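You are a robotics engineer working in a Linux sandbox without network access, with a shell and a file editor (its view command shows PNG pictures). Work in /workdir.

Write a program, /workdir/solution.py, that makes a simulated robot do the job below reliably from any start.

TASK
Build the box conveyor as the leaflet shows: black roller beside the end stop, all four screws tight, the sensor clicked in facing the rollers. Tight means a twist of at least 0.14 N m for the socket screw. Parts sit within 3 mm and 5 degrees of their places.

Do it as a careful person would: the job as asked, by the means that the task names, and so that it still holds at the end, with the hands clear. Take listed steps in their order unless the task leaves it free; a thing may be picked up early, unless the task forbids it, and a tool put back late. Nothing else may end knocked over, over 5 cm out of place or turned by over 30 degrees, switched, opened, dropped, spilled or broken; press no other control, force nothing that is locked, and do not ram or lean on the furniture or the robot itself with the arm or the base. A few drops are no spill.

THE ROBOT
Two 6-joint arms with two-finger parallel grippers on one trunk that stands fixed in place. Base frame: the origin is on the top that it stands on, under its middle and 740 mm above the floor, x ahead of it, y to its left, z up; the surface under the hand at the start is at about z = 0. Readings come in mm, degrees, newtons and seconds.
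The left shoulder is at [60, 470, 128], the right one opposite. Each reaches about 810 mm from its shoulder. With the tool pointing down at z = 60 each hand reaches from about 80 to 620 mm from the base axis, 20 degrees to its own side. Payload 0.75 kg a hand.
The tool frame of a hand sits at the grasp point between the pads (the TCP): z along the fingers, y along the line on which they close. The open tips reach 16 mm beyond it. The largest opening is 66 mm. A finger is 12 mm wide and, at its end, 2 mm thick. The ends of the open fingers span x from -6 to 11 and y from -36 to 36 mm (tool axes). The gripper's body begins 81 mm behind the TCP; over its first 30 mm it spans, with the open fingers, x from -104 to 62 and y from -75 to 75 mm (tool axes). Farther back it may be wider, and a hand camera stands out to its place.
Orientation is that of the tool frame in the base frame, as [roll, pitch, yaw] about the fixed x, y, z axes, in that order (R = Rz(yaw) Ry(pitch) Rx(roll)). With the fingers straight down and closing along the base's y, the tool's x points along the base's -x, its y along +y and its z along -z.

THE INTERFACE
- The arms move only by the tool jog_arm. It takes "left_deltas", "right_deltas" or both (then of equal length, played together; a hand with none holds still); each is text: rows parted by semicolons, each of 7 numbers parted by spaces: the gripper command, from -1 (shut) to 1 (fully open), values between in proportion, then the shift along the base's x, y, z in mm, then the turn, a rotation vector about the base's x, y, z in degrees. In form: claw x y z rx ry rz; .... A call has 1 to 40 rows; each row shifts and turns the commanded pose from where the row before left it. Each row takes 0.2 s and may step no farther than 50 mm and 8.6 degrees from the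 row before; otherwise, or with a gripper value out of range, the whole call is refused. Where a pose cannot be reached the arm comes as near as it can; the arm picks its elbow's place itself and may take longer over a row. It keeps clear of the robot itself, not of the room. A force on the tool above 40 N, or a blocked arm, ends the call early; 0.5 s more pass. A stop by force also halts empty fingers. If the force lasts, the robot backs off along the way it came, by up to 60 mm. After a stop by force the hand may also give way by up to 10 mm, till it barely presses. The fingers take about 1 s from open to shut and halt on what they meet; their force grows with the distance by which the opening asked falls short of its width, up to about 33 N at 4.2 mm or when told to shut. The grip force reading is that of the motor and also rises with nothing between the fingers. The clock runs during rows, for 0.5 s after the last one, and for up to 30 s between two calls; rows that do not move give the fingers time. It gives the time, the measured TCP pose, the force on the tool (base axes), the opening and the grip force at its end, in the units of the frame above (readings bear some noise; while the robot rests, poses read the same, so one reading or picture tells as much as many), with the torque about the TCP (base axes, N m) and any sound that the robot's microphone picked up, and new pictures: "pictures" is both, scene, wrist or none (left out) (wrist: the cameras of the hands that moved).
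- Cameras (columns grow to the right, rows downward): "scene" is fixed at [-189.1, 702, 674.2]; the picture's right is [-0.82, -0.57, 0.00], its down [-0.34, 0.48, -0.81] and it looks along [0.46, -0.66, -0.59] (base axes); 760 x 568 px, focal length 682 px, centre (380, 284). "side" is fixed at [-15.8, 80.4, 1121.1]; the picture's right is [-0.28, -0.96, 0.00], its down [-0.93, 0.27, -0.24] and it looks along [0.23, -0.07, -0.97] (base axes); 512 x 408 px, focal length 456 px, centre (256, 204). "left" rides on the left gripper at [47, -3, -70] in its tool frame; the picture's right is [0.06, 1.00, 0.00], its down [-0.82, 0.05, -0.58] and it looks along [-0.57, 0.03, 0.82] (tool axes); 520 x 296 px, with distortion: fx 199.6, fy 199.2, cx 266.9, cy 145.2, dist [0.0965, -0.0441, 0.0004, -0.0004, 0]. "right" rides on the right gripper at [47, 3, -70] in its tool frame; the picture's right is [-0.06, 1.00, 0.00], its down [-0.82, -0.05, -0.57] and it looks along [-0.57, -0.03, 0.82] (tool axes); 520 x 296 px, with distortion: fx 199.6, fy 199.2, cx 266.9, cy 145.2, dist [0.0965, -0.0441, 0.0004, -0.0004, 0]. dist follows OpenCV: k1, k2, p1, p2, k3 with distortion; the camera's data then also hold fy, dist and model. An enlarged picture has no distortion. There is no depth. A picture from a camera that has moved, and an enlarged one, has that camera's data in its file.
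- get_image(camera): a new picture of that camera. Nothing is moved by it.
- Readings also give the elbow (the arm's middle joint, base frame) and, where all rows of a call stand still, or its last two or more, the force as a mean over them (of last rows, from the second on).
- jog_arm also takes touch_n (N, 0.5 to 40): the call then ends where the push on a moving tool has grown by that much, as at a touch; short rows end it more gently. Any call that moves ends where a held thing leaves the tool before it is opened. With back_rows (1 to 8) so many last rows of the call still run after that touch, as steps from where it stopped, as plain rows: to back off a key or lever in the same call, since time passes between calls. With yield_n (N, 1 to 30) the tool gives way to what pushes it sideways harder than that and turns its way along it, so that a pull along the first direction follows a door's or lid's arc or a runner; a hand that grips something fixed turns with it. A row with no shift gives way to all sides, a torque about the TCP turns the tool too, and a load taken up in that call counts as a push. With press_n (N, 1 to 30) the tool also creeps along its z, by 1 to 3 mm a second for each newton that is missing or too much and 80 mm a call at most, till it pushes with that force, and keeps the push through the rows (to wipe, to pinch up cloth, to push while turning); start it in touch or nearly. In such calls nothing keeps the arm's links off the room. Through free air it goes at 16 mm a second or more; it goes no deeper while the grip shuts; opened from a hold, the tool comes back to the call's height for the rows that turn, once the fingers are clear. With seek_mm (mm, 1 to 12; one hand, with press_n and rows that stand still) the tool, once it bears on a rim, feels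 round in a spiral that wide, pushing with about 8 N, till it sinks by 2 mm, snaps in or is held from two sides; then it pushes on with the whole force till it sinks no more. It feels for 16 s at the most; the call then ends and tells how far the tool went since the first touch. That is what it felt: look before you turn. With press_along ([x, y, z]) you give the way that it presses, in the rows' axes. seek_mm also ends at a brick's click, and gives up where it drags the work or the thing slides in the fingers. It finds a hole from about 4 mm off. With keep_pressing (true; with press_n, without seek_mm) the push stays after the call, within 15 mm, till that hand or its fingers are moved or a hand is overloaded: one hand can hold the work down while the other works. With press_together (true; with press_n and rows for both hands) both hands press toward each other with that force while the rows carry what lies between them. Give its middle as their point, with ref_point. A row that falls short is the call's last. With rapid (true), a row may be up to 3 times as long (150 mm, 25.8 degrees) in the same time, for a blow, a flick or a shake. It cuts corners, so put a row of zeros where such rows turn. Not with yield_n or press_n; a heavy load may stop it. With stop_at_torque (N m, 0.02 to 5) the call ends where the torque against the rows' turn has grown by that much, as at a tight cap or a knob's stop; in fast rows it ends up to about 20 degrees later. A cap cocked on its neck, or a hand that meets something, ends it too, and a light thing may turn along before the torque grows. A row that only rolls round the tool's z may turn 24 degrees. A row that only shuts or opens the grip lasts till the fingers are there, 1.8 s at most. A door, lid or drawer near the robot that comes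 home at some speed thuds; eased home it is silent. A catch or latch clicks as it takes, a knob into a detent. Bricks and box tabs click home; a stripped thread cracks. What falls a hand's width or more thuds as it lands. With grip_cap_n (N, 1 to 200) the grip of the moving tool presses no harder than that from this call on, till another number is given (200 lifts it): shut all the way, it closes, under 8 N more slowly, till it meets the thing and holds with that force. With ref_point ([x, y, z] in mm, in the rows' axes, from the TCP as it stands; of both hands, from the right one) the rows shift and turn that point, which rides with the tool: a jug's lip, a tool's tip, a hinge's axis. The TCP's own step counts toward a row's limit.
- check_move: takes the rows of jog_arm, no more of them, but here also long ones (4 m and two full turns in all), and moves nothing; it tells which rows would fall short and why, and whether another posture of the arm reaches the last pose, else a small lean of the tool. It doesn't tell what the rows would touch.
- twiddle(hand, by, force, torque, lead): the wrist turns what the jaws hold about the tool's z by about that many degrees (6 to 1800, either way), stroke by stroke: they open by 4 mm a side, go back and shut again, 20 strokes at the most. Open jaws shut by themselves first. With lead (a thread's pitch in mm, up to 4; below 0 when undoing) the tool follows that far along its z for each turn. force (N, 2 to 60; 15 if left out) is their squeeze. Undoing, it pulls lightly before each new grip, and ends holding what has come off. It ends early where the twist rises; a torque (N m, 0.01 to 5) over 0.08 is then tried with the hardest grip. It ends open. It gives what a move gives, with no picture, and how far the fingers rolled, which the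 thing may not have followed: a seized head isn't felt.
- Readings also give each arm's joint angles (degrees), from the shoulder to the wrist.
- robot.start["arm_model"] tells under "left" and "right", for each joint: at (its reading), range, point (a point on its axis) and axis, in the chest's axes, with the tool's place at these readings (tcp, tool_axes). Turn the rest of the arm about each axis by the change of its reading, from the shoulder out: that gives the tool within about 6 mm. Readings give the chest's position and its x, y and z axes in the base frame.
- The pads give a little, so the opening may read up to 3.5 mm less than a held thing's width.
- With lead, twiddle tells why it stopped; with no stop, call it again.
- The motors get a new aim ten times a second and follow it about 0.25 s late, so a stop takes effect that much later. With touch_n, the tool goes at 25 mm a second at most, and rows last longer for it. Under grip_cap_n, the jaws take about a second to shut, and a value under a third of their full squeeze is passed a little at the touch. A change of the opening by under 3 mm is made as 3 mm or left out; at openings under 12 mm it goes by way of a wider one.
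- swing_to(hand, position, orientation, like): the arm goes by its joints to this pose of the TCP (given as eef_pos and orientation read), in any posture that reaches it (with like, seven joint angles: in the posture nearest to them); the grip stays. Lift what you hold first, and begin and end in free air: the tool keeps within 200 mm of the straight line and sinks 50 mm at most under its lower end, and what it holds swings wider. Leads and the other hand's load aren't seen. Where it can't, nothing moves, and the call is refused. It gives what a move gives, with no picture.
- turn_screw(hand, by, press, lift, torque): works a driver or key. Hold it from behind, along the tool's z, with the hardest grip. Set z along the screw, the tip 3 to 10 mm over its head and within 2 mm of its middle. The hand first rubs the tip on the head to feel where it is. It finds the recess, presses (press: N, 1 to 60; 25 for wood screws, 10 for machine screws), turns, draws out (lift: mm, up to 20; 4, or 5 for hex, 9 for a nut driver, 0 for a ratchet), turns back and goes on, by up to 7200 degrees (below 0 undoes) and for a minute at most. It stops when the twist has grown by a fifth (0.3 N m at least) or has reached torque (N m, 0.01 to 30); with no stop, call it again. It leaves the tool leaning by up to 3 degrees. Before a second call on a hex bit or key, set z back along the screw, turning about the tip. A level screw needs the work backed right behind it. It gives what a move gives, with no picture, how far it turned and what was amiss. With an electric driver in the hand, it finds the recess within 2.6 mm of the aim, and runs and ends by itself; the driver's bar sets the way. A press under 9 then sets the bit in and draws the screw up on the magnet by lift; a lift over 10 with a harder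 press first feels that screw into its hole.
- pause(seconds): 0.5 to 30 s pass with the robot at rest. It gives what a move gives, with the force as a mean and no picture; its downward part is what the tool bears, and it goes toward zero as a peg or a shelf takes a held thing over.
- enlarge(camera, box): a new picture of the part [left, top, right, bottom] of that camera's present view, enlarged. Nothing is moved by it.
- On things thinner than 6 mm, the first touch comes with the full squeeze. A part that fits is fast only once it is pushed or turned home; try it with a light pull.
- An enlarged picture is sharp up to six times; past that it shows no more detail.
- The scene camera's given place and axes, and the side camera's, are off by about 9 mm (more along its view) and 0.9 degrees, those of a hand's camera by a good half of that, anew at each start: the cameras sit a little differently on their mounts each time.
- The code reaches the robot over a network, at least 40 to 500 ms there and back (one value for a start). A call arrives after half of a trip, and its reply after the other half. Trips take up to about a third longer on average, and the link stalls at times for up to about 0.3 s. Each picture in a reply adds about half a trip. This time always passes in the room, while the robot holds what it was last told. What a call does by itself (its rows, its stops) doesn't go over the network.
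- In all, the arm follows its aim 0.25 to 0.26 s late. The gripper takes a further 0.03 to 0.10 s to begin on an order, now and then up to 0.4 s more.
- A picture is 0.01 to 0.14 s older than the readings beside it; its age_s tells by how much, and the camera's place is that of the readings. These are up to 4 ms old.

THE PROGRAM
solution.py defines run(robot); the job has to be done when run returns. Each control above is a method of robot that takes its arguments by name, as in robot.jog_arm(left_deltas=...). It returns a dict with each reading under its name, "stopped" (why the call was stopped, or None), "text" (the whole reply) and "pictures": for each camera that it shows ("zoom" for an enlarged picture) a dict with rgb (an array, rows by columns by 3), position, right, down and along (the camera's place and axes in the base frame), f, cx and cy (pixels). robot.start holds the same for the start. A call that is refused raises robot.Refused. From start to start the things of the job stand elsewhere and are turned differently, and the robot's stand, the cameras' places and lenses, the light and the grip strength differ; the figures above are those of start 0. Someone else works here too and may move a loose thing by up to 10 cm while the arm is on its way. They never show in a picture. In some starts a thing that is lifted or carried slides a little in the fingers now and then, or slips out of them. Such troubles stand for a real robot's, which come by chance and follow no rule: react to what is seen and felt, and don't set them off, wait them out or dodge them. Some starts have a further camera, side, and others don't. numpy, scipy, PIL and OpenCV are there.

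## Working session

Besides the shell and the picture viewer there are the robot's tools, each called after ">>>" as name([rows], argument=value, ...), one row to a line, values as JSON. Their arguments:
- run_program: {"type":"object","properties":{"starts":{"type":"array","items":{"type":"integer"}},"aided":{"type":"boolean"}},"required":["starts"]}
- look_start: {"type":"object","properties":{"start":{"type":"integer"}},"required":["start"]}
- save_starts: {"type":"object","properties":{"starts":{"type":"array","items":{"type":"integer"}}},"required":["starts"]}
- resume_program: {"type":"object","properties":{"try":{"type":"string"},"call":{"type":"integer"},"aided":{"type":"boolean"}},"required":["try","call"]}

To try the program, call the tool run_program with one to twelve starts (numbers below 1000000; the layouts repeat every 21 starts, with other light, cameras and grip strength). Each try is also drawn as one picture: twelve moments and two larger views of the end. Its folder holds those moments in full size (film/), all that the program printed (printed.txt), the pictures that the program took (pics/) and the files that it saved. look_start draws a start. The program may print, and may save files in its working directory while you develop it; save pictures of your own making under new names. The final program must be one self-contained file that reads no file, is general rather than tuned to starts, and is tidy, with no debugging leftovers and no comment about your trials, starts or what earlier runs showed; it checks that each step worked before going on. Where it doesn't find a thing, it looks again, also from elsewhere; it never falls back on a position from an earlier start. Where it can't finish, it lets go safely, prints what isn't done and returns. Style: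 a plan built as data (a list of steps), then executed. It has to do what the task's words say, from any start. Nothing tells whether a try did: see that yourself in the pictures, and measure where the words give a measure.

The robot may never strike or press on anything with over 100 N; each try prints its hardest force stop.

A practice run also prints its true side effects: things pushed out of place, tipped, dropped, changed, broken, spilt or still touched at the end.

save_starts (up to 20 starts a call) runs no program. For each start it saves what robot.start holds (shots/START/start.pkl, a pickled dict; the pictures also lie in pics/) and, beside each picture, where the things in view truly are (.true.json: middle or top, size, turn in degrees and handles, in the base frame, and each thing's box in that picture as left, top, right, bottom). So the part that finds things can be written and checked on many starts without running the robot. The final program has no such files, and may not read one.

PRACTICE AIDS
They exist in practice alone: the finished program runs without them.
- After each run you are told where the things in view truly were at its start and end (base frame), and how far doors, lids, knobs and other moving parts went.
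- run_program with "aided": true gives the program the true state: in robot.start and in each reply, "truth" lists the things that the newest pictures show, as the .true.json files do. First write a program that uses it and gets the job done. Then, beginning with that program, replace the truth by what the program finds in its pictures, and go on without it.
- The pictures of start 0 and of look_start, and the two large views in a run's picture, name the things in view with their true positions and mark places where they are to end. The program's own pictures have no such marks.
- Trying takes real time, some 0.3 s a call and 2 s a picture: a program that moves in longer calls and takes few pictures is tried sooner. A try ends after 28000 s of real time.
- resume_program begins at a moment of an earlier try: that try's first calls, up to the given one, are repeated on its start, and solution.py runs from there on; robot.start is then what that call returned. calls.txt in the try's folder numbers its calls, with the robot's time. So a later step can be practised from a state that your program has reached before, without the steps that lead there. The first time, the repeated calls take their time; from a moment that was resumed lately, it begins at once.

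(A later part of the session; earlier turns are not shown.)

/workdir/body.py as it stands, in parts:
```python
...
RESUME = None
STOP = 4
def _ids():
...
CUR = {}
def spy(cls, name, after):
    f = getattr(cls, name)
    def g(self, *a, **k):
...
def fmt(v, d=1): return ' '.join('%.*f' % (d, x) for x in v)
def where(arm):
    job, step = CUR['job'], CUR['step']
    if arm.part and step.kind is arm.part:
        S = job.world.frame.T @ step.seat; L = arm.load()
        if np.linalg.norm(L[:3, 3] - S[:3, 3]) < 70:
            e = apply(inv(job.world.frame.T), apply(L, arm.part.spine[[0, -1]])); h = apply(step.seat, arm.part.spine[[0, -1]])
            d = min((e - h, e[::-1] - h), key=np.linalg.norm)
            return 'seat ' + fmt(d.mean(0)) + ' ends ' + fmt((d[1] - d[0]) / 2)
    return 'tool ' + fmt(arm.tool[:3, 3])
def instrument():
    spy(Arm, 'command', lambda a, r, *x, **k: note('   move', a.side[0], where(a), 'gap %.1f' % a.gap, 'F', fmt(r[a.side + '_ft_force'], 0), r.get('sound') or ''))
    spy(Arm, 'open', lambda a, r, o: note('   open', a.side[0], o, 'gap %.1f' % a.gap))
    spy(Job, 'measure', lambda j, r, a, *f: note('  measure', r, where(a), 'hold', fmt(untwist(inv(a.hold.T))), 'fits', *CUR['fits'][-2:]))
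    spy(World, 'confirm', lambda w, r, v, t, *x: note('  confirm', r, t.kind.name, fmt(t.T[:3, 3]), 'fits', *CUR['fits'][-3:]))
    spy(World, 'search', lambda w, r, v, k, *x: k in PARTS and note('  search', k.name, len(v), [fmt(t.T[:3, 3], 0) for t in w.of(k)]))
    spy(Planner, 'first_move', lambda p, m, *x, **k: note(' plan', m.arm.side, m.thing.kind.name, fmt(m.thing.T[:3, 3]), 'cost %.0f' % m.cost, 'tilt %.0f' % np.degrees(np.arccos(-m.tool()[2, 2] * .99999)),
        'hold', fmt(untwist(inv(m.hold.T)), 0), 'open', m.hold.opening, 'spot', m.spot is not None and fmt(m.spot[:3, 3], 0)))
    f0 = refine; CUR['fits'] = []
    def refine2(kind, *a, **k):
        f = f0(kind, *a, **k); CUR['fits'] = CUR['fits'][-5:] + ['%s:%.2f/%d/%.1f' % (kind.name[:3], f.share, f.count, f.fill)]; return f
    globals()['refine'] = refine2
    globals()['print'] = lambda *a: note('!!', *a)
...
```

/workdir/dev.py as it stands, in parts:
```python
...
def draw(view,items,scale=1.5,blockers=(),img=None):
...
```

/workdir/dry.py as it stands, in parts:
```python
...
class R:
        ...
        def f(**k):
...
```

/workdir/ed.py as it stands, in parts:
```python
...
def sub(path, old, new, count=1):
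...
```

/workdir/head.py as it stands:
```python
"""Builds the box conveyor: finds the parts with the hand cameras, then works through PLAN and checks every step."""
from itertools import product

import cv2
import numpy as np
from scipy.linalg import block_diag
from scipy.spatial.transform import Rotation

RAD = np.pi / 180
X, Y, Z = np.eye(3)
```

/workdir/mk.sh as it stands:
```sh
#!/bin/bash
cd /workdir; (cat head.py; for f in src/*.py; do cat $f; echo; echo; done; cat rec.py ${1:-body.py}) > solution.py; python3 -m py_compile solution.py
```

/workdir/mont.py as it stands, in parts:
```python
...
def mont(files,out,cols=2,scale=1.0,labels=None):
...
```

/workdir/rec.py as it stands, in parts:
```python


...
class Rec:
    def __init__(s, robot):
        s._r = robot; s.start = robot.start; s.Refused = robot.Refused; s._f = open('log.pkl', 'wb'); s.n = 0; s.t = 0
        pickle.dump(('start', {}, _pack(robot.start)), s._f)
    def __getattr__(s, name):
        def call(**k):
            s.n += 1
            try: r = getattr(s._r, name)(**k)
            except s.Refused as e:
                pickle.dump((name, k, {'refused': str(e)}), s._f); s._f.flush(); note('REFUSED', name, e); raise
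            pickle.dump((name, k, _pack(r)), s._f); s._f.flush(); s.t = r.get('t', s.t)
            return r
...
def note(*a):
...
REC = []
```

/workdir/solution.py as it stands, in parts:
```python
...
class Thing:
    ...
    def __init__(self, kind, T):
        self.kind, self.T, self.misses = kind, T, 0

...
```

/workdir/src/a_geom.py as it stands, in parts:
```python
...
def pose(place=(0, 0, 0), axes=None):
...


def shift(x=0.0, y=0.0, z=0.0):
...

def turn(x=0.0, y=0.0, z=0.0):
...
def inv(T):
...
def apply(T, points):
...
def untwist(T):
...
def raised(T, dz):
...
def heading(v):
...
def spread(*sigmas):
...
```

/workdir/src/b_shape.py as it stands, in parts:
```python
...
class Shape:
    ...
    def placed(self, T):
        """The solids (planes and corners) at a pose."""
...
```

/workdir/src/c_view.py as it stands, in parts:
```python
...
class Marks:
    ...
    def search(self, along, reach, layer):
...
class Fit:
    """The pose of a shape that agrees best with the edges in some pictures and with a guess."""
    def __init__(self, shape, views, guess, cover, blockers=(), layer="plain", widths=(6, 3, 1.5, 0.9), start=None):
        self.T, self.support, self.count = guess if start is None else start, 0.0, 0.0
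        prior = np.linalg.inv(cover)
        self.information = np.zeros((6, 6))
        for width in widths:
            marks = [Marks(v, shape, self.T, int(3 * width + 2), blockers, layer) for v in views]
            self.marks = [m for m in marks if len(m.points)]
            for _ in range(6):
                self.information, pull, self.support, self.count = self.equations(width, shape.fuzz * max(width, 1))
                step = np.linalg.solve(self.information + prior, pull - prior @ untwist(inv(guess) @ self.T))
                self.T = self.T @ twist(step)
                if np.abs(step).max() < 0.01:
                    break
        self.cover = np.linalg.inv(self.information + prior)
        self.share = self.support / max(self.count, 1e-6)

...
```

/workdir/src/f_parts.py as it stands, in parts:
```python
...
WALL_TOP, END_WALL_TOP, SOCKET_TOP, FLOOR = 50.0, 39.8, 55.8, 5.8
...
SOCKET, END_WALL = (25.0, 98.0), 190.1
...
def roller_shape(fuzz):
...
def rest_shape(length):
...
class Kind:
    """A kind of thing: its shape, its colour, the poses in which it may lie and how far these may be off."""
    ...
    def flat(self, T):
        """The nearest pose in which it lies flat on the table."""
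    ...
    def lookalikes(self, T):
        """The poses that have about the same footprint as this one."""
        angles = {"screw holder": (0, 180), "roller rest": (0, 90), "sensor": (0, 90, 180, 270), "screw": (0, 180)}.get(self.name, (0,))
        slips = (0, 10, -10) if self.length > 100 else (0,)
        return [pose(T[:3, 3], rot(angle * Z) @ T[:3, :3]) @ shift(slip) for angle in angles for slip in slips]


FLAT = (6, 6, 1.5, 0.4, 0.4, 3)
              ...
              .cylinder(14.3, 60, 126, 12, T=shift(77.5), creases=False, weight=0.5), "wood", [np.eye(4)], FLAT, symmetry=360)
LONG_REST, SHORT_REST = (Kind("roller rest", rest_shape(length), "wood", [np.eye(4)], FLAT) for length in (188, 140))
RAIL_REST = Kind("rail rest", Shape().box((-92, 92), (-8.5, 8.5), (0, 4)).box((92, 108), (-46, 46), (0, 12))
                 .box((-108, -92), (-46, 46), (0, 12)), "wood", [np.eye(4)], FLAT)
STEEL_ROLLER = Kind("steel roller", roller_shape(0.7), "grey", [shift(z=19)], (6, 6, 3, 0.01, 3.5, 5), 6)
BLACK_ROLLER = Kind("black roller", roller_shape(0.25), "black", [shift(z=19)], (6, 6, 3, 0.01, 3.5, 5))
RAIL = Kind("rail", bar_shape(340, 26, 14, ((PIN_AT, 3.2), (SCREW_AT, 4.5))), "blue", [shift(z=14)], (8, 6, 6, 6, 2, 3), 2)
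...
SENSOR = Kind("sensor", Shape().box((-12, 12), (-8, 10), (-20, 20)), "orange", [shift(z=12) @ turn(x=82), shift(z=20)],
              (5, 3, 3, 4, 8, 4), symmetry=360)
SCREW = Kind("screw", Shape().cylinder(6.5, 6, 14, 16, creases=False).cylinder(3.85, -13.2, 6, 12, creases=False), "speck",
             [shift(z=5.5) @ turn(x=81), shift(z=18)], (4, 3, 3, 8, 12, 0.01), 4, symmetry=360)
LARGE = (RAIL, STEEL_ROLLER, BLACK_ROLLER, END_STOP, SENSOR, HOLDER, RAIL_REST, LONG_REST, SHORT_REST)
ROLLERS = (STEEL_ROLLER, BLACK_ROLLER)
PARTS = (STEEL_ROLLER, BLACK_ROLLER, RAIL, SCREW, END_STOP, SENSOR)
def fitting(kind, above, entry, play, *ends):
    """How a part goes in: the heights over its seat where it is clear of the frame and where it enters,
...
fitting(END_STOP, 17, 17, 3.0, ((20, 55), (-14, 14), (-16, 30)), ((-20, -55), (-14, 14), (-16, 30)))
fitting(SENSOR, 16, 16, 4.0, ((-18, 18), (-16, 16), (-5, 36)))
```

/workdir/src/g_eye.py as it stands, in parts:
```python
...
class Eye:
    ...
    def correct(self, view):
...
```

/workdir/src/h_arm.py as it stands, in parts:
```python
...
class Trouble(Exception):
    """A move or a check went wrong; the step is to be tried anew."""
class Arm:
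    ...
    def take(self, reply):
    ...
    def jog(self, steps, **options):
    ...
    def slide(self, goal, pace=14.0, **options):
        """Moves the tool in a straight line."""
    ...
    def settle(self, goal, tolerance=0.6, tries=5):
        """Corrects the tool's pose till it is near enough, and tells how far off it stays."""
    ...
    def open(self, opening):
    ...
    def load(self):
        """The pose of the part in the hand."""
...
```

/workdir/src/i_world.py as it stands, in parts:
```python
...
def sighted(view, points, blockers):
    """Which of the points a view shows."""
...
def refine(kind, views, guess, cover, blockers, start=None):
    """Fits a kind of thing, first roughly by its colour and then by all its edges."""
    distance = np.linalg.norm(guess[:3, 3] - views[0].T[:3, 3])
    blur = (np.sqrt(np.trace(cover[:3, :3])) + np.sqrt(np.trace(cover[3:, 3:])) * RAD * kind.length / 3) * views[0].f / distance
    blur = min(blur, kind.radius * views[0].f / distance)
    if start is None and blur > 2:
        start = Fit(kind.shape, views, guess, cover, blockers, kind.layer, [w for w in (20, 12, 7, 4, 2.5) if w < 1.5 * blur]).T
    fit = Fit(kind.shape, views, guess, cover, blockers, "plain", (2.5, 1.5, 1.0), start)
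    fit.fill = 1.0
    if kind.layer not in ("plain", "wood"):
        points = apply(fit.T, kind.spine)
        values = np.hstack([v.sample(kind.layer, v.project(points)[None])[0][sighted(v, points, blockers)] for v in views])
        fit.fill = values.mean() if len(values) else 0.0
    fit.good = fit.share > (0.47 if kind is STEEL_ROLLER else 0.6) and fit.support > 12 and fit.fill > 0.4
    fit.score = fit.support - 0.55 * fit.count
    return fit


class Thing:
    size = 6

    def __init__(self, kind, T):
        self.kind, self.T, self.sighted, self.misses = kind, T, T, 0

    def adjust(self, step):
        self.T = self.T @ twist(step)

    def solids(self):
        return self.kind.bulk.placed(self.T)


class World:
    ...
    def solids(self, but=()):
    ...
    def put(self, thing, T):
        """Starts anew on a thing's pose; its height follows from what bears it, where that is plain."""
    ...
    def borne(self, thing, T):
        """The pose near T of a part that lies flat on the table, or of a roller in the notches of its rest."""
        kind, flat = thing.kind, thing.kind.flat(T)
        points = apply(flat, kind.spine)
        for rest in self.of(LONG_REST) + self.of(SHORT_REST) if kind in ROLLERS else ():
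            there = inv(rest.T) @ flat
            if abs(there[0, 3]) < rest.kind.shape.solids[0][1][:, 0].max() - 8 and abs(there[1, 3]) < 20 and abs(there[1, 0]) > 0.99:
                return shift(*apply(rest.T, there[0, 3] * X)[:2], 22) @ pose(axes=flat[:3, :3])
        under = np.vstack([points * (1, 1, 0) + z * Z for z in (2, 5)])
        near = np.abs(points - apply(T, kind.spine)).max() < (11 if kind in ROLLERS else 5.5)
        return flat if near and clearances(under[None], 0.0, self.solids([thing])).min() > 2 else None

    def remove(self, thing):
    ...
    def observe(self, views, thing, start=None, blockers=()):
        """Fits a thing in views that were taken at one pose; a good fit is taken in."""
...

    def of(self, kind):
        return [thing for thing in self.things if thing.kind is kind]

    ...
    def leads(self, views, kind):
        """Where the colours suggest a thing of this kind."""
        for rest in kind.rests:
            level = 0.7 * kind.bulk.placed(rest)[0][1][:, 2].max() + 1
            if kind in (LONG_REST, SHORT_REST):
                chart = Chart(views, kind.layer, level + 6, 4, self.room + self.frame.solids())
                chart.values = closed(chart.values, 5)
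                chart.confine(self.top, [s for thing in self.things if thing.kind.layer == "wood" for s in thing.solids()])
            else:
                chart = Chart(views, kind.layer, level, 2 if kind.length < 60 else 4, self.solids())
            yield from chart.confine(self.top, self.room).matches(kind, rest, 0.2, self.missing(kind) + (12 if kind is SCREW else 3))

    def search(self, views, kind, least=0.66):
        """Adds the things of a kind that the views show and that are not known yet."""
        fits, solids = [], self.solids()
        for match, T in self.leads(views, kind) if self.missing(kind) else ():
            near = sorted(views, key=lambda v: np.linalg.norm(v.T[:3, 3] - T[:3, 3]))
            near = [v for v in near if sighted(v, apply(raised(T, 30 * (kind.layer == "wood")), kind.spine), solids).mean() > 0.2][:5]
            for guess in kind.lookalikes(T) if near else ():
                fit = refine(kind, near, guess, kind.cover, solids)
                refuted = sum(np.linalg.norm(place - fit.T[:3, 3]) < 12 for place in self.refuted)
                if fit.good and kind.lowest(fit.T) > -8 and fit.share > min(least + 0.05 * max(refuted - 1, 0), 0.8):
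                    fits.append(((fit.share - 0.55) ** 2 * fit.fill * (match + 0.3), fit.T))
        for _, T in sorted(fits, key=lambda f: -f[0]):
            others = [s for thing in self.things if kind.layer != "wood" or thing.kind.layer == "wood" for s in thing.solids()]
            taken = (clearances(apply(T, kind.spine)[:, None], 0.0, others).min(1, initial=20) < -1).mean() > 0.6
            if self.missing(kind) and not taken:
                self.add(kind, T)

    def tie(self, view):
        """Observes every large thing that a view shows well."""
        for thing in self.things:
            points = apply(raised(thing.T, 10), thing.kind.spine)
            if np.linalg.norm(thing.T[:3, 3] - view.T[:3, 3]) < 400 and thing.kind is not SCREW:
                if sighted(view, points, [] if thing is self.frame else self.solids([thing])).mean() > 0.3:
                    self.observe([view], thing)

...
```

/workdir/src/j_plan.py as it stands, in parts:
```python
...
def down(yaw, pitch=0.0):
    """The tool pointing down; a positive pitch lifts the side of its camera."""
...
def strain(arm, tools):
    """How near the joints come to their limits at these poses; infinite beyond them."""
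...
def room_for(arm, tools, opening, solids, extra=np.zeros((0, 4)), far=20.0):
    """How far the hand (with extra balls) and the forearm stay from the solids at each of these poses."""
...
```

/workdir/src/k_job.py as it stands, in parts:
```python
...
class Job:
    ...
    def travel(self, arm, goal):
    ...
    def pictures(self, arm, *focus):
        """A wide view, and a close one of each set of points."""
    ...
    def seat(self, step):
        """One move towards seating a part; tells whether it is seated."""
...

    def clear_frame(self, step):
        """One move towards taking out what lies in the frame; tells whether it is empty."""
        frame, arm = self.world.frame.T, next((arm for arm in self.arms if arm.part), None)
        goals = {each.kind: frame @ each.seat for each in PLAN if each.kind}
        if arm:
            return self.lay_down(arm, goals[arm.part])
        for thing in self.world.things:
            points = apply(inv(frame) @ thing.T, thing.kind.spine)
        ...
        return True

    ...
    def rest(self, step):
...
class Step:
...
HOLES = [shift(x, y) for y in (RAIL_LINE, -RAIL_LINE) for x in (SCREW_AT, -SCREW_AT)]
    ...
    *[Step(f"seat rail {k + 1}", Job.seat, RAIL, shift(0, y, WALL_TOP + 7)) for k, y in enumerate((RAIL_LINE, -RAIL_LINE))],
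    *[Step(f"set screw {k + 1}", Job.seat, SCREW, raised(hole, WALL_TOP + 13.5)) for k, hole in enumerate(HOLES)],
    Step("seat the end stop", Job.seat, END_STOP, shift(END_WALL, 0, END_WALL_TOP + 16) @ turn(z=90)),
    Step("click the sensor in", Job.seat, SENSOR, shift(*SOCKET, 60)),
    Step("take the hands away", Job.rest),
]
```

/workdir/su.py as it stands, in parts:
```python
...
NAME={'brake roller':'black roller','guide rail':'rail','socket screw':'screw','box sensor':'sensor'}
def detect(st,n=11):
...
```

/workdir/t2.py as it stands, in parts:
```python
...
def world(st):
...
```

```bash
cd /workdir && cat > t.py <<'E'
from ed import *
sub('k_job.py','''    def clear_frame(self, step):''','''    def reach_down(self, place, opening, sweep=(0,)):
        """Brings the handier arm upright over a place on the frame; gives it, and its pose with the fingers' ends there."""
        options = []
        for arm, yaw in product(self.arms, range(-180, 180, 15)):
            T = shift(*place) @ down(yaw) @ shift(z=-16)
            tools = np.array([self.world.frame.T @ raised(T, dz) @ turn(z=roll) for dz in (0, 30) for roll in sweep])
            room = room_for(arm, tools, opening, self.world.room).min()
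            options.append((strain(arm, tools).mean() + 30 / max(room, 0.1) + (yaw % 90 > 0), arm, T))
        _, arm, T = min(options, key=lambda option: option[0])
        arm.open(opening)
        self.travel(arm, raised(self.world.frame.T @ T, 30))
        return arm, T

    def gauge(self, arm, kind, seat, slack):
        """How high a part that has been set in stands over its seat."""
        frame, centre = self.world.frame, seat @ shift(z=slack / 2)
        views = self.pictures(arm, np.vstack([c for _, c in kind.shape.placed(frame.T @ centre)]))
        self.world.observe(views, frame)
        cover, blockers = spread(0.7, 0.7, slack / 2, 2, 2, 0.01), frame.kind.shape.placed(frame.T)
        fits = [refine(kind, views, frame.T @ centre, cover, blockers, frame.T @ seat @ shift(z=z)) for z in np.linspace(0, slack, 4)]
        fit = max(fits, key=lambda f: f.score)
        if not fit.good:
            raise Trouble(f"the {kind.name} cannot be made out in its place")
        return (inv(frame.T @ seat) @ fit.T)[2, 3]

    def tighten(self, step):
        """Turns a screw in with the fingers; tells whether it has taken the full twist with its head down."""
        frame = self.world.frame
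        arm, T = self.reach_down(apply(step.seat, 6 * Z), 28, (-50, 0, 50))
        out = self.gauge(arm, SCREW, step.seat, 8)
        arm.slide(raised(frame.T @ T, out + 14))
        out = self.gauge(arm, SCREW, step.seat, 8)
        arm.settle(raised(frame.T @ T, out + 12), 0.6, 2)
        arm.slide(raised(frame.T @ T, out + 2), pace=5)
        arm.settle(raised(frame.T @ T, out + 2), 0.6, 2)
        for _ in range(4):
            reply = arm.take(self.robot.twiddle(hand=arm.side, by=900, force=15, torque=0.22, lead=1.25))
            note(reply["text"])
            if reply["stopped"]:
                break
        arm.lead = np.zeros(6)
        arm.open(28)
        arm.slide(raised(arm.tool, 22))
        return self.gauge(arm, SCREW, step.seat, 8) < 100

    def press(self, step):
        """Pushes a part home with the shut fingers."""
        frame = self.world.frame
        height = step.kind.shape.solids[0][1][:, 2].max()
        arm, T = self.reach_down(apply(step.seat, height * Z), 30)
        out = self.gauge(arm, step.kind, step.seat, 12)
        arm.open(0)
        arm.slide(raised(frame.T @ T, out + 2), pace=6)
        for force in (10, 20, 30):
            reply = arm.jog(np.zeros((10, 6)), press_n=force)
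            note(reply["text"])
        arm.lead = np.zeros(6)
        arm.slide(raised(frame.T @ T, 25))
        arm.open(30)
        return self.gauge(arm, step.kind, step.seat, 12) < 100

    def clear_frame(self, step):''')
sub('k_job.py','''    *[Step(f"set screw {k + 1}", Job.seat, SCREW, raised(hole, WALL_TOP + 13.5)) for k, hole in enumerate(HOLES)],
''','''    *[step for k, hole in enumerate(HOLES) for step in (Step(f"set screw {k + 1}", Job.seat, SCREW, raised(hole, WALL_TOP + 13.5)),
                                                        Step(f"tighten screw {k + 1}", Job.tighten, SCREW, raised(hole, WALL_TOP + 8)))],
''')
sub('k_job.py','''    Step("click the sensor in", Job.seat, SENSOR, shift(*SOCKET, 60)),
''','''    Step("set the sensor", Job.seat, SENSOR, shift(*SOCKET, 64)),
    Step("click the sensor in", Job.press, SENSOR, shift(*SOCKET, 64)),
''')
sub('f_parts.py','fitting(SENSOR, 16, 16, 4.0,','fitting(SENSOR, 12, 12, 8.0,')
sub('/workdir/body.py','STOP = 4','STOP = 99')
sub('/workdir/body.py','''    spy(World, 'confirm', lambda w, r, v, t, *x: note('  confirm', r, t.kind.name, fmt(t.T[:3, 3]), 'fits', *CUR['fits'][-3:]))''',
'''    spy(World, 'confirm', lambda w, r, v, t, *x: note('  confirm', r, t.kind.name, fmt(t.T[:3, 3]), 'err', terr(t.kind, t.T), 'fits', *CUR['fits'][-1:]))
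    spy(Job, 'gauge', lambda j, r, a, k, *x: note('  gauge', k.name, float(r), 'truth', near(k, j.world.frame.T @ x[0]), 'fits', *CUR['fits'][-5:]))''')
sub('/workdir/body.py',"""'hold', fmt(untwist(inv(a.hold.T))), 'fits', *CUR['fits'][-2:]))""","""'hold', fmt(untwist(inv(a.hold.T))), 'err', terr(a.part, a.load()), 'fits', *CUR['fits'][-2:]))""")
sub('/workdir/body.py','def where(arm):','''NAMES = {'black roller': 'brake roller', 'rail': 'guide rail', 'screw': 'socket screw', 'sensor': 'box sensor'}
def near(kind, T):
    c = [t['centre'] + [t['tilt']] for t in REC[0].truth if t['name'] == NAMES.get(kind.name, kind.name) and 'centre' in t]
    return min(c, key=lambda p: np.linalg.norm(p[:3] - T[:3, 3])) if c else None
def terr(kind, T):
    p = near(kind, T)
    return fmt(T[:3, 3] - p[:3]) if p else '-'
def where(arm):''')
sub('/workdir/rec.py','s.n = 0; s.t = 0',"s.n = 0; s.t = 0; s.truth = []")
sub('/workdir/rec.py',"s.t = r.get('t', s.t)","s.t = r.get('t', s.t); s.truth = r.get('truth') or s.truth")
E
python3 t.py && ./mk.sh && python3 dry.py 15 5 2>&1 | tail -3; tail -5 /tmp/dry/notes.txt | cut -c1-250; grep search /tmp/dry/notes.txt | cut -c1-200 | tail -6
```

```text
93 0 EXC
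  File "/workdir/dry.py", line 11, in f
    assert nm==name,(nm,name)
           ^^^^^^^^
AssertionError: ('jog_arm', 'enlarge')

46 93s   search rail 20 ['457 -51 19', '516 -48 19']
46 93s   search steel roller 20 ['259 273 22', '246 224 21', '363 490 14', '254 323 21', '413 295 19', '408 245 21']
46 93s   search black roller 20 ['405 198 24']
46 93s   search end stop 20 ['291 -315 16']
46 93s   search sensor 20 ['379 -377 11']
46 93s   search screw 20 ['164 -179 15', '166 -218 14', '279 -410 6', '273 -507 6']
```

```bash
cd /workdir && cat su.py; sed -n 1,30p lg.py
```

```text
from sv import *
NAME={'brake roller':'black roller','guide rail':'rail','socket screw':'screw','box sensor':'sensor'}
def detect(st,n=11):
    B,arms,V,truth=survey_views(n,st); W=World(B,arms)
    for a in arms:
        vs=[v for v in V if v.eye is a.eye]
        assert W.find_frame([vs[2],vs[0],vs[4]])
        for k in (4,3,0,1,5,7,8,9,6): W.observe([vs[k]],W.frame)
    W.find_room([v.eye.correct(v) for v in V])
    for kind in LARGE: W.search(V,kind)
    for v in V: W.tie(v)
    for kind in LARGE+(SCREW,): W.search([v.eye.correct(v) for v in V],kind)
    return W,arms,V,truth
if __name__=='__main__':
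  import sys
  for st in map(int,sys.argv[1:]):
    t0=time.time(); W,arms,V,truth=detect(st); print('--',st,'%.1fs'%(time.time()-t0),'missing',[k.name for k in LARGE+(SCREW,) if W.missing(k)],end=' ')
    for t in W.things:
        if t.kind not in PARTS: continue
        d=min([t.T[:3,3]-x['centre'] for x in truth if NAME.get(x['name'],x['name'])==t.kind.name]+[np.full(3,999)],key=np.linalg.norm)
        print('%s %.0f/%.0f'%(t.kind.name[:3],np.hypot(*d[:2]),d[2]),end=' ')
    print()
    pickle.dump(([(t.kind.name,t.kind.length,t.T) for t in W.things],W.room,W.top,[a.calibration.x for a in arms]),open('w%d.pkl'%st,'wb'))
import pickle,glob,numpy as np,cv2
def rdir(n,s=None): return sorted(glob.glob('runs/%03d_start%s'%(n,'*' if s is None else s)))[0]
def load(n,s=None):
    return pickle.load(open(rdir(n,s)+'/log.pkl','rb'))
def bgr(e,c=None):
    P=e['pictures']; c=c or list(P)[0]
    return np.ascontiguousarray(P[c]['rgb'][:,:,::-1])
```

```bash
cd /workdir && sed -i 's/^    for v in V: W.tie(v)/    for t in W.things[1:]: W.put(t,t.sighted)\n    for v in V: W.tie(v)/' su.py && cat > t.py <<'E'
from su import *
W,arms,V,truth=detect(5)
for t in W.things:
    if t.kind in (LONG_REST,SHORT_REST)+ROLLERS: print(t.kind.name,t.sighted[:3,3],t.T[:3,3],heading(t.T[:3,0]))
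c=np.array([340,260,20.]); vs=sorted(V,key=lambda v:np.linalg.norm(v.T[:3,3]-c))[:6]
mont([draw(v,[(t.kind.shape,t.T) for t in W.things[1:]],1.5,W.solids()) for v in vs[:4]],'v/a.png',2,1,['']*4)
E
python3 t.py
```

```text
steel roller [245.87 222.66  16.6 ] [246.01 224.91  21.46] -3.9312766650708997
steel roller [248.14 274.39  23.02] [258.58 273.11  21.37] 176.1251606945102
steel roller [250.13 322.71  18.4 ] [252.35 322.74  21.55] -178.57104754434292
steel roller [365.02 490.25  10.66] [363.3  490.74  13.92] 172.41674490790328
steel roller [418.   295.41  17.09] [412.19 291.8   21.84] 154.544648436697
black roller [407.17 197.65  22.32] [406.14 198.33  24.29] 168.15293766281513
roller rest [249.7  298.53  -0.62] [248.77 298.33   2.02] 87.40515877174549
roller rest [420.77 243.44  -4.31] [420.14 243.65  -3.06] 167.986269638884
steel roller [408.25 245.48  20.13] [408.25 245.48  20.13] 170.0580786954504
```

View /workdir/v/a.png

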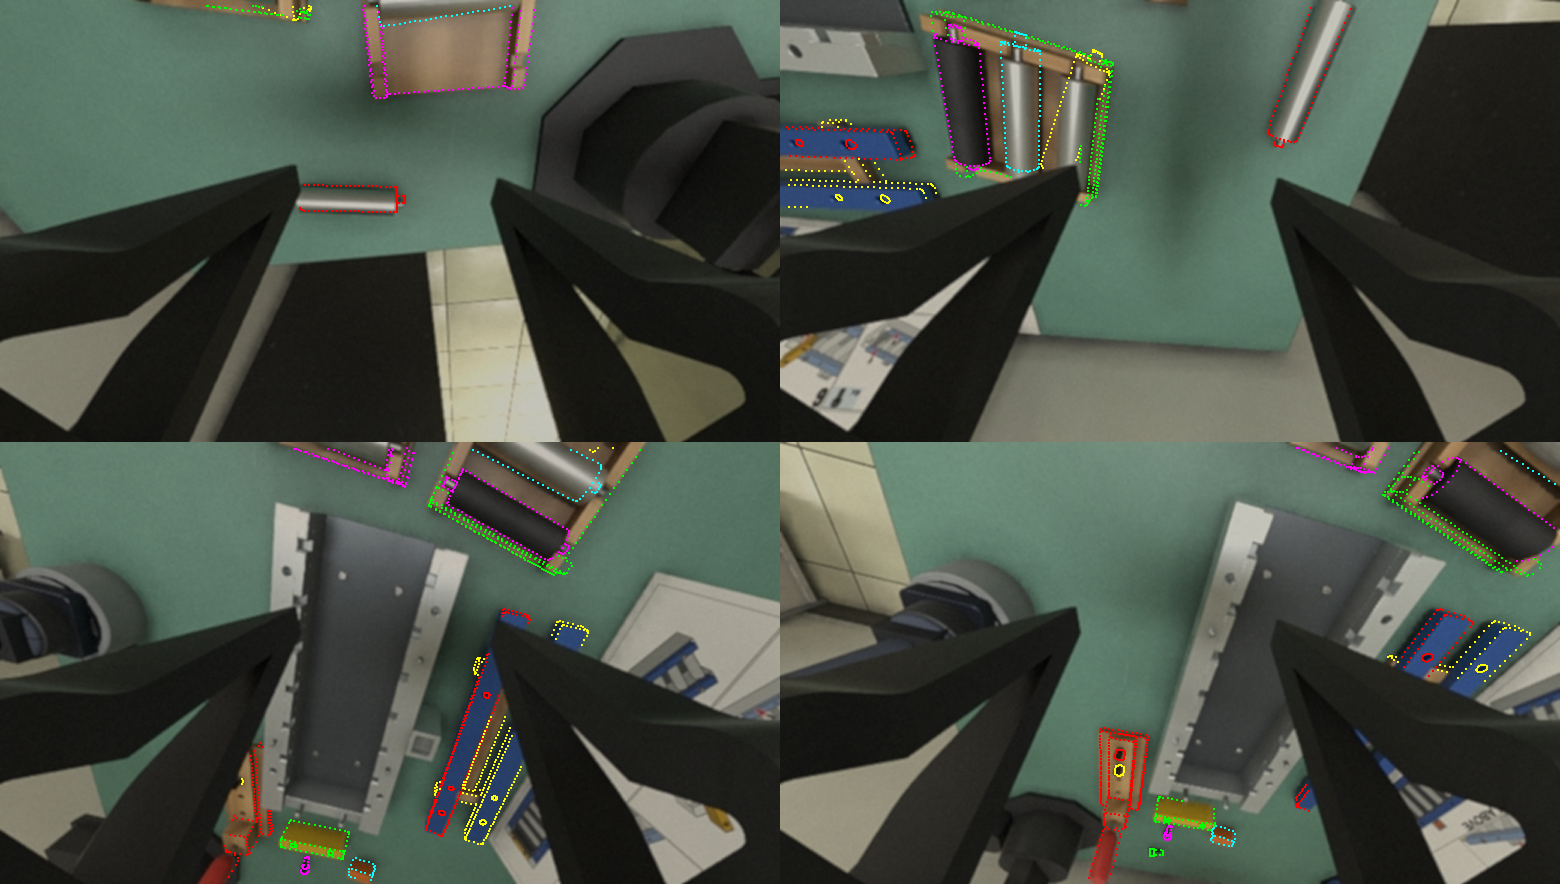

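```bash
cd /workdir && cat > t.py <<'E'
from ed import *
sub('f_parts.py','''slips = (0, 10, -10) if self.length > 100 else (0,)''','''slips = (0, 10, -10) if self.length > 130 else (0,)''')
sub('i_world.py','''    fit = Fit(kind.shape, views, guess, cover, blockers, "plain", (2.5, 1.5, 1.0), start)
''','''    start, sway = guess if start is None else start, np.sqrt(cover[0, 0])
    slips = [x for x in (0, 4, -4, 8, -8, 12, -12) if abs(x) < 2 * sway] if kind in ROLLERS else [0]
    fits = [Fit(kind.shape, views, guess, cover, blockers, "plain", (2.5, 1.5, 1.0), start @ shift(x)) for x in slips]
    fit = max(fits, key=lambda f: f.score - 0.5 * ((inv(guess) @ f.T)[0, 3] / sway) ** 2)
''')
sub('i_world.py','''    fit.score = fit.support - 0.55 * fit.count
''','')
sub('c_view.py','''        self.share = self.support / max(self.count, 1e-6)''','''        self.share, self.score = self.support / max(self.count, 1e-6), self.support - 0.55 * self.count''')
sub('i_world.py','''class Thing:''','''def cradled(rest, place, T):
    """The pose in the notches of a rest at that place for a roller near T, or None if it does not lie there."""
    there = inv(place) @ T
    if abs(there[0, 3]) < rest.length / 2 - 8 and abs(there[1, 3]) < 20 and abs(there[1, 0]) > 0.98:
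        return shift(*apply(place, there[0, 3] * X)[:2], 22) @ turn(z=heading(T[:3, 0]))
    return None


class Thing:''')
sub('i_world.py','''        for rest in self.of(LONG_REST) + self.of(SHORT_REST) if kind in ROLLERS else ():
            there = inv(rest.T) @ flat
            if abs(there[0, 3]) < rest.kind.shape.solids[0][1][:, 0].max() - 8 and abs(there[1, 3]) < 20 and abs(there[1, 0]) > 0.99:
                return shift(*apply(rest.T, there[0, 3] * X)[:2], 22) @ pose(axes=flat[:3, :3])
''','''        for rest in self.of(*ROLLER_RESTS) if kind in ROLLERS else ():
            if cradled(rest.kind, rest.T, T) is not None:
                return cradled(rest.kind, rest.T, T)
''')
sub('i_world.py','''    def of(self, kind):
        return [thing for thing in self.things if thing.kind is kind]''','''    def of(self, *kinds):
        return [thing for thing in self.things if thing.kind in kinds]''')
sub('i_world.py','if kind in (LONG_REST, SHORT_REST):','if kind in ROLLER_RESTS:')
sub('f_parts.py','LONG_REST, SHORT_REST = (Kind("roller rest", rest_shape(length), "wood", [np.eye(4)], FLAT) for length in (188, 140))','ROLLER_RESTS = tuple(Kind("roller rest", rest_shape(length), "wood", [np.eye(4)], FLAT) for length in (188, 140))')
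sub('f_parts.py','RAIL_REST, LONG_REST, SHORT_REST)','RAIL_REST, *ROLLER_RESTS)')
sub('i_world.py','''                    fits.append(((fit.share - 0.55) ** 2 * fit.fill * (match + 0.3), fit.T))''','''                    load = sum(kind in ROLLER_RESTS and cradled(kind, fit.T, roller.T) is not None for roller in self.of(*ROLLERS))
                    fits.append(((fit.share - 0.55) ** 2 * fit.fill * (match + 0.3) * (1 + 2 * load), fit.T))''')
sub('i_world.py','and thing.kind is not SCREW:','and thing.kind not in (SCREW, STEEL_ROLLER):')
sub('i_world.py','''    def tie(self, view):
        """Observes every large thing that a view shows well."""''','''    def find_all(self, views):
        """Finds the large things, improves the calibration on them, and then finds all things anew."""
        for kind in LARGE:
            self.search(views, kind)
        for view in views:
            self.tie(view)
        for thing in self.of(*PARTS):
            self.remove(thing)
        for kind in LARGE + LARGE + (SCREW,):
            self.search([view.eye.correct(view) for view in views], kind)

    def tie(self, view):
        """Observes every large thing with clear edges that a view shows well."""''')
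sub('i_world.py','self.kind, self.T, self.sighted, self.misses = kind, T, T, 0','self.kind, self.T, self.misses = kind, T, 0')
sub('k_job.py','''        for kind in LARGE:
            world.search(views, kind)
        for thing in world.things[1:]:
            world.put(thing, thing.sighted)
        for view in views:
            world.tie(view)
        for kind in LARGE + (SCREW,):
            world.search([view.eye.correct(view) for view in views], kind)
''','''        world.find_all(views)
''')
s=open('/workdir/su.py').read()
a=s.index('    for kind in LARGE: W.search'); b=s.index('    return W,arms')
open('/workdir/su.py','w').write(s[:a]+'    W.find_all(V)\n'+s[b:])
E
python3 t.py; (python3 su.py 0 3 4 5 > o1.txt 2>&1 & python3 su.py 9 10 12 13 > o2.txt 2>&1; wait); cat o1.txt o2.txt
```

```text
-- 0 47.5s missing [] rai 3/0 rai 4/1 ste 4/0 ste 3/0 ste 7/2 ste 4/0 ste 6/-0 ste 5/0 bla 5/0 end 4/0 sen 3/-0 scr 3/-1 scr 1/-1 scr 2/1 scr 1/1 
-- 3 41.6s missing [] rai 6/1 rai 7/-2 ste 7/0 ste 3/-0 ste 4/0 ste 5/0 ste 5/0 ste 6/0 bla 5/-0 end 8/0 sen 6/-0 scr 9/-3 scr 7/-3 scr 7/1 scr 6/1 
-- 4 44.3s missing [] rai 4/-1 rai 4/-1 ste 4/0 ste 3/0 ste 4/0 ste 4/0 ste 5/0 ste 3/-0 bla 5/0 end 3/0 sen 3/-0 scr 4/-2 scr 3/-3 scr 4/-4 scr 3/1 
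-- 5 50.1s missing ['steel roller'] rai 3/-4 rai 2/-1 ste 7/0 ste 6/0 ste 3/0 ste 5/-0 ste 12/-3 bla 5/0 end 3/0 sen 3/-0 scr 4/-2 scr 5/-4 scr 3/1 scr 3/1 
-- 9 45.9s missing [] rai 9/-1 rai 8/-0 ste 9/0 ste 11/0 ste 9/0 ste 9/0 ste 11/-0 ste 13/0 bla 9/0 end 6/0 sen 6/-0 scr 5/-1 scr 7/1 scr 6/-3 scr 5/1 
-- 10 45.3s missing [] rai 1/-1 rai 1/0 ste 1/0 ste 1/-0 ste 1/0 ste 1/0 ste 1/0 ste 1/-0 bla 1/-0 end 1/0 sen 2/-0 scr 1/-3 scr 1/-1 scr 2/-3 scr 2/1 
-- 12 43.6s missing [] rai 2/0 rai 1/-2 ste 1/0 ste 1/0 ste 1/0 ste 1/0 ste 2/-0 ste 1/0 bla 1/0 end 2/0 sen 3/-0 scr 4/-3 scr 3/-3 scr 4/-3 scr 3/1 
-- 13 51.7s missing ['steel roller'] rai 8/-2 rai 8/-3 ste 13/0 ste 8/0 ste 13/-0 ste 11/0 ste 10/0 bla 11/0 end 6/0 sen 8/-0 scr 3/-3 scr 3/-4 scr 5/-1 scr 4/1 
```

```bash
cd /workdir && python3 - <<'E'
s=open('su.py').read()
a=s.index('    for t in W.things:\n        if t.kind not in PARTS'); b=s.index('    print()')
s=s[:a]+'''    P=W.of(*PARTS); A=np.array([t.T[:3,3] for t in P]); B=np.array([min([x['centre'] for x in truth if NAME.get(x['name'],x['name'])==t.kind.name]+[[999]*3],key=lambda c:np.linalg.norm(c-t.T[:3,3])) for t in P])
    M=cv2.estimateAffinePartial2D(A[:,:2].astype('f'),B[:,:2].astype('f'),ransacReprojThreshold=4)[0]; D=np.c_[A[:,:2]@M[:,:2].T+M[:,2],A[:,2]]-B
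    for t,d in zip(P,D): print('%s %.0f/%.0f'%(t.kind.name[:3],np.hypot(*d[:2]),d[2]),end=' ')
'''+s[b:]
open('su.py','w').write(s)
E
cat > t.py <<'E'
from su import *
import sys
W,arms,V,truth=detect(int(sys.argv[1]))
for t in W.of(STEEL_ROLLER): print(t.T[:3,3],heading(t.T[:3,0])); W.remove(t)
print([x['centre'] for x in truth if x['name']=='steel roller'])
solids=W.solids();kind=STEEL_ROLLER
for match,T in W.leads(V,kind):
    near = sorted(V, key=lambda v: np.linalg.norm(v.T[:3, 3] - T[:3, 3]))
    near = [v for v in near if sighted(v, apply(T, kind.spine), solids).mean() > 0.2][:5]
    f=refine(kind,near,T,kind.cover,solids)
    print('%.2f'%match,T[:3,3],'%.0f'%heading(T[:3,0]),'->',f.T[:3,3],'%.0f %.2f %.2f %d'%(heading(f.T[:3,0]),f.share,f.fill,f.count))
E
(python3 t.py 5 > o1.txt 2>&1 & python3 t.py 13 > o2.txt 2>&1; wait); cat o1.txt o2.txt
```

```text
[245.32 222.46  22.  ] -2.829405203306789
[247.63 271.25  22.  ] -3.2591298294690154
[250.06 322.81  22.  ] -178.30863068163947
[364.44 490.3   13.96] 172.81974694021588
[408.63 245.09  19.49] 170.37651017849973
[[367.0, 495.0, 14.0], [253.0, 324.0, 22.0], [250.0, 277.0, 22.0], [248.0, 229.0, 22.0], [430.0, 294.0, 22.0], [420.0, 247.0, 22.0]]
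0.84 [432. 292.  19.] 170 -> [417.21 295.17  16.63] 164 0.64 0.85 167
0.76 [244. 224.  19.] 0 -> [245.4  222.37  16.73] -3 0.83 0.92 192
0.75 [364. 488.  19.] 170 -> [364.44 490.3    8.78] 173 0.76 0.84 173
0.73 [420. 244.  19.] 170 -> [408.63 245.09  18.93] 170 0.66 0.86 195
0.69 [248. 276.  19.] 0 -> [246.82 271.2   16.79] -3 0.81 0.91 164
0.69 [252. 320.  19.] 177 -> [249.92 322.73  16.15] -178 0.77 0.92 181
0.47 [304. 144.  19.] 0 -> [303.69 146.46   7.39] 0 0.51 1.00 167
0.42 [272. 108.  19.] 89 -> [238.95 104.68  19.06] 90 0.78 0.00 35
0.40 [ 300. -180.   19.] 0 -> [ 301.31 -208.27   17.02] 0 0.69 0.00 119
[458.15 385.12  22.  ] 169.98657326552393
[274.94 284.02  22.  ] 1.1721649193421597
[462.01 520.95  13.96] -1.6663994217601485
[272.36 382.9   22.  ] 1.75070053409896
[273.65 333.53  22.  ] 0.030885279050675018
[[472.0, 512.0, 14.0], [282.0, 378.0, 22.0], [283.0, 330.0, 22.0], [283.0, 282.0, 22.0], [468.0, 377.0, 22.0], [459.0, 330.0, 22.0]]
0.74 [456. 516.  19.] 0 -> [462.01 520.95   7.73] -2 0.79 0.94 209
0.71 [276. 288.  19.] 0 -> [274.73 284.03  16.03] 1 0.82 0.94 169
0.70 [272. 336.  19.] 0 -> [273.19 333.53  18.25] 0 0.76 0.94 170
0.69 [464. 384.  19.] 170 -> [461.42 384.46  13.84] 170 0.83 0.91 190
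0.67 [448. 340.  19.] 170 -> [440.62 337.38  18.88] 170 0.66 0.88 148
0.61 [268. 384.  19.] 0 -> [272.12 382.9   22.  ] 2 0.79 1.00 181
0.40 [300. 196.  19.] 0 -> [295.66 203.62   4.88] 2 0.67 0.96 129
0.40 [264. 160.  19.] 89 -> [235.62 158.3   13.89] 91 0.71 0.00 67
0.38 [332. 160.  19.] 89 -> [361.69 165.98  12.89] 90 0.73 0.00 92
```

```bash
cd /workdir && cat > t.py <<'E'
from ed import *
sub('f_parts.py','(6, 6, 3, 0.01, 3.5, 5), 6)','(4, 4, 2, 0.01, 3, 4), 6)')
sub('f_parts.py','(6, 6, 3, 0.01, 3.5, 5))','(4, 4, 3, 0.01, 3, 4))')
sub('f_parts.py','roller_shape(0.7)','roller_shape(1.0)')
sub('i_world.py','fit.share > min(least + 0.05 * max(refuted - 1, 0), 0.8):','fit.share > min(least + 0.05 * max(refuted - 1, 0), 0.8) - 0.4 * max(match - 0.5, 0):')
sub('i_world.py','fits.append(((fit.share - 0.55) ** 2','fits.append(((fit.share - 0.45) ** 2')
sub('i_world.py','''        for thing in self.of(*PARTS):
            self.remove(thing)
        for kind in LARGE + LARGE + (SCREW,):
            self.search([view.eye.correct(view) for view in views], kind)
''','''        for thing in self.of(*LARGE):
            self.remove(thing)
        for kind in LARGE + LARGE + (SCREW,):
            self.search([view.eye.correct(view) for view in views], kind)
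        for thing in self.of(*PARTS):
            self.put(thing, thing.sighted)
''')
sub('i_world.py','self.kind, self.T, self.misses = kind, T, 0','self.kind, self.T, self.sighted, self.misses = kind, T, T, 0')
E
python3 t.py; (python3 su.py 0 3 4 5 > o1.txt 2>&1 & python3 su.py 9 10 12 13 > o2.txt 2>&1; wait); cat o1.txt o2.txt
```

```text
-- 0 55.9s missing [] rai 2/0 rai 1/1 ste 1/0 ste 1/2 ste 0/0 ste 1/0 ste 1/-0 ste 1/0 bla 0/0 end 1/0 sen 1/-0 scr 1/-1 scr 1/-1 scr 0/1 scr 0/1 
-- 3 51.7s missing [] rai 0/1 rai 0/-2 ste 0/0 ste 0/-0 ste 1/0 ste 0/0 ste 1/0 ste 1/0 bla 0/-0 end 0/0 sen 1/-0 scr 2/-3 scr 0/-3 scr 0/1 scr 1/1 
-- 4 54.8s missing [] rai 1/-1 rai 1/-2 ste 1/0 ste 1/0 ste 0/0 ste 1/0 ste 1/0 ste 1/-0 bla 1/0 end 1/0 sen 1/-0 scr 1/-2 scr 0/-3 scr 1/-4 scr 1/1 
-- 5 52.9s missing [] rai 4/-4 rai 1/0 ste 1/-4 ste 3/0 ste 1/0 ste 2/0 ste 1/-0 ste 11/-5 bla 1/-1 end 0/0 sen 1/-0 scr 1/-3 scr 2/-4 scr 0/1 scr 1/1 
-- 9 52.9s missing [] rai 1/-1 rai 1/-0 ste 1/0 ste 1/0 ste 0/0 ste 1/-0 ste 0/0 ste 3/0 bla 1/0 end 0/0 sen 1/-0 scr 0/-1 scr 1/1 scr 0/-3 scr 0/1 
-- 10 54.5s missing [] rai 2/-1 rai 1/0 ste 1/-0 ste 0/0 ste 0/0 ste 0/0 ste 1/-0 ste 1/0 bla 0/-0 end 1/0 sen 1/-0 scr 1/-3 scr 0/-1 scr 1/-3 scr 1/1 
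-- 12 55.6s missing [] rai 1/0 rai 0/-1 ste 0/0 ste 0/0 ste 0/0 ste 1/0 ste 1/-0 ste 1/0 bla 0/0 end 1/0 sen 1/-0 scr 0/-3 scr 0/-2 scr 0/-3 scr 0/1 
-- 13 54.3s missing [] rai 0/-2 rai 3/-3 ste 3/0 ste 1/-0 ste 1/0 ste 0/0 ste 1/0 ste 1/0 bla 2/0 end 1/0 sen 0/-0 scr 1/-3 scr 1/-4 scr 0/-1 scr 1/1 
```

```bash
cd /workdir && ./mk.sh
```

```text
(no output)
```

>>> run_program(starts=[10,5,12], aided=true)

```text
start 10: the program ran to its end; ended at 681 s after 383 calls; force stops 0; side effects: none; picture: runs/016_start10/film.png
truly, at the start (base frame, mm): steel roller middle [351.0, 502.0, 14.0], turned 119.0 degrees; steel roller middle [280.0, 384.0, 22.0], turned -90.0 degrees; steel roller middle [280.0, 336.0, 22.0], turned -90.0 degrees; steel roller middle [210.0, 237.0, 14.0], turned 108.0 degrees; steel roller middle [486.0, 415.0, 22.0], turned -83.0 degrees; steel roller middle [492.0, 368.0, 22.0], turned -83.0 degrees; brake roller middle [462.0, 240.0, 14.0], turned 77.0 degrees; guide rail middle [455.0, 22.0, 19.0], turned -87.0 degrees; guide rail middle [515.0, 25.0, 19.0], turned -87.0 degrees; end stop middle [455.0, -240.0, 16.0], turned 12.0 degrees; socket screw middle [136.0, -238.0, 18.0], turned -64.0 degrees; socket screw middle [284.0, -177.0, 5.0], turned -141.0 degrees; socket screw middle [169.0, -306.0, 18.0], turned -64.0 degrees; socket screw middle [186.0, -340.0, 18.0], turned -64.0 degrees; box sensor middle [355.0, -444.0, 11.0], turned -95.0 degrees; roller rest middle [492.0, 368.0, 14.0], turned -83.0 degrees
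truly, at the end (base frame, mm): steel roller middle [303.0, 185.0, 40.0], turned -90.0 degrees; steel roller middle [303.0, 135.0, 40.0], turned -90.0 degrees; steel roller middle [302.0, 85.0, 40.0], turned -90.0 degrees; steel roller middle [302.0, -65.0, 40.0], turned -90.0 degrees; steel roller middle [302.0, 35.0, 40.0], turned -90.0 degrees; steel roller middle [302.0, -15.0, 40.0], turned -90.0 degrees; brake roller middle [302.0, -115.0, 40.0], turned 90.0 degrees; guide rail middle [455.0, 22.0, 19.0], turned -87.0 degrees; guide rail middle [515.0, 25.0, 19.0], turned -87.0 degrees; end stop middle [455.0, -240.0, 16.0], turned 12.0 degrees; socket screw middle [136.0, -238.0, 18.0], turned -64.0 degrees; socket screw middle [284.0, -177.0, 5.0], turned -141.0 degrees; socket screw middle [169.0, -306.0, 18.0], turned -64.0 degrees; socket screw middle [186.0, -340.0, 18.0], turned -64.0 degrees; box sensor middle [355.0, -444.0, 11.0], turned -95.0 degrees; roller rest middle [280.0, 359.0, 14.0], turned -90.0 degrees
100 0 180 76 53 46 60 51 111FAIL

start 5: the program ran to its end; ended at 652 s after 344 calls; force stops 0; side effects: conveyor roller is still touched; picture: runs/016_start5/film.png
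truly, at the start (base frame, mm): steel roller middle [367.0, 495.0, 14.0], turned 81.0 degrees; steel roller middle [253.0, 324.0, 22.0], turned -93.0 degrees; steel roller middle [250.0, 277.0, 22.0], turned -93.0 degrees; steel roller middle [248.0, 229.0, 22.0], turned -93.0 degrees; steel roller middle [430.0, 294.0, 22.0], turned -102.0 degrees; steel roller middle [420.0, 247.0, 22.0], turned -102.0 degrees; brake roller middle [410.0, 200.0, 22.0], turned -102.0 degrees; guide rail middle [458.0, -49.0, 19.0], turned -88.0 degrees; guide rail middle [518.0, -46.0, 19.0], turned -88.0 degrees; end stop middle [294.0, -313.0, 16.0], turned -87.0 degrees; socket screw middle [168.0, -176.0, 18.0], turned -86.0 degrees; socket screw middle [171.0, -213.0, 18.0], turned -86.0 degrees; socket screw middle [282.0, -408.0, 5.0], turned 151.0 degrees; socket screw middle [276.0, -505.0, 5.0], turned 2.0 degrees; box sensor middle [382.0, -375.0, 11.0], turned 96.0 degrees; roller rest middle [420.0, 247.0, 14.0], turned -102.0 degrees
truly, at the end (base frame, mm): steel roller middle [302.0, -65.0, 40.0], turned 90.0 degrees; steel roller middle [307.0, -20.0, 140.0], turned -90.0 degrees; steel roller middle [304.0, -15.0, 40.0], turned 90.0 degrees; steel roller middle [304.0, -115.0, 40.0], turned 90.0 degrees; steel roller middle [430.0, 294.0, 22.0], turned -102.0 degrees; steel roller middle [420.0, 247.0, 22.0], turned -102.0 degrees; brake roller middle [410.0, 200.0, 22.0], turned -102.0 degrees; guide rail middle [458.0, -49.0, 19.0], turned -88.0 degrees; guide rail middle [518.0, -46.0, 19.0], turned -88.0 degrees; end stop middle [294.0, -313.0, 16.0], turned -87.0 degrees; socket screw middle [168.0, -176.0, 18.0], turned -86.0 degrees; socket screw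 middle [171.0, -213.0, 18.0], turned -86.0 degrees; socket screw middle [282.0, -408.0, 5.0], turned 151.0 degrees; socket screw middle [276.0, -505.0, 5.0], turned 2.0 degrees; box sensor middle [382.0, -375.0, 11.0], turned 96.0 degrees; rail rest middle [488.0, -47.0, 6.0], turned -88.0 degrees
93 0 106 62 388FAIL

start 12: the program ran to its end; ended at 602 s after 331 calls; force stops 0; side effects: none; picture: runs/016_start12/film.png
truly, at the start (base frame, mm): steel roller middle [312.0, 476.0, 14.0], turned 62.0 degrees; steel roller middle [280.0, 307.0, 22.0], turned -90.0 degrees; steel roller middle [280.0, 259.0, 22.0], turned -90.0 degrees; steel roller middle [280.0, 211.0, 22.0], turned -90.0 degrees; steel roller middle [457.0, 378.0, 22.0], turned -84.0 degrees; steel roller middle [462.0, 330.0, 22.0], turned -84.0 degrees; brake roller middle [467.0, 283.0, 22.0], turned -84.0 degrees; guide rail middle [169.0, -13.0, 7.0], turned 100.0 degrees; guide rail middle [505.0, 30.0, 19.0], turned -96.0 degrees; end stop middle [410.0, -256.0, 16.0], turned 56.0 degrees; socket screw middle [173.0, -263.0, 18.0], turned -78.0 degrees; socket screw middle [180.0, -300.0, 18.0], turned -78.0 degrees; socket screw middle [346.0, -348.0, 5.0], turned -102.0 degrees; socket screw middle [196.0, -374.0, 18.0], turned -78.0 degrees; box sensor middle [282.0, -354.0, 11.0], turned 25.0 degrees; roller rest middle [280.0, 283.0, 14.0], turned -90.0 degrees
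truly, at the end (base frame, mm): steel roller middle [304.0, -115.0, 40.0], turned -90.0 degrees; steel roller middle [303.0, 85.0, 40.0], turned -90.0 degrees; steel roller middle [302.0, 35.0, 40.0], turned 90.0 degrees; steel roller middle [302.0, -15.0, 40.0], turned 90.0 degrees; steel roller middle [302.0, -65.0, 40.0], turned -90.0 degrees; steel roller middle [304.0, 135.0, 40.0], turned 90.0 degrees; brake roller middle [304.0, -165.0, 40.0], turned -90.0 degrees; guide rail middle [169.0, -13.0, 7.0], turned 100.0 degrees; guide rail middle [505.0, 30.0, 19.0], turned -96.0 degrees; end stop middle [410.0, -256.0, 16.0], turned 56.0 degrees; socket screw middle [173.0, -263.0, 18.0], turned -78.0 degrees; socket screw middle [180.0, -300.0, 18.0], turned -78.0 degrees; socket screw middle [346.0, -348.0, 5.0], turned -102.0 degrees; socket screw middle [196.0, -374.0, 18.0], turned -78.0 degrees; box sensor middle [282.0, -354.0, 11.0], turned 25.0 degrees; roller rest middle [280.0, 284.0, 14.0], turned -90.0 degrees
95 0 99 60 59 60 44 46 136FAIL
```

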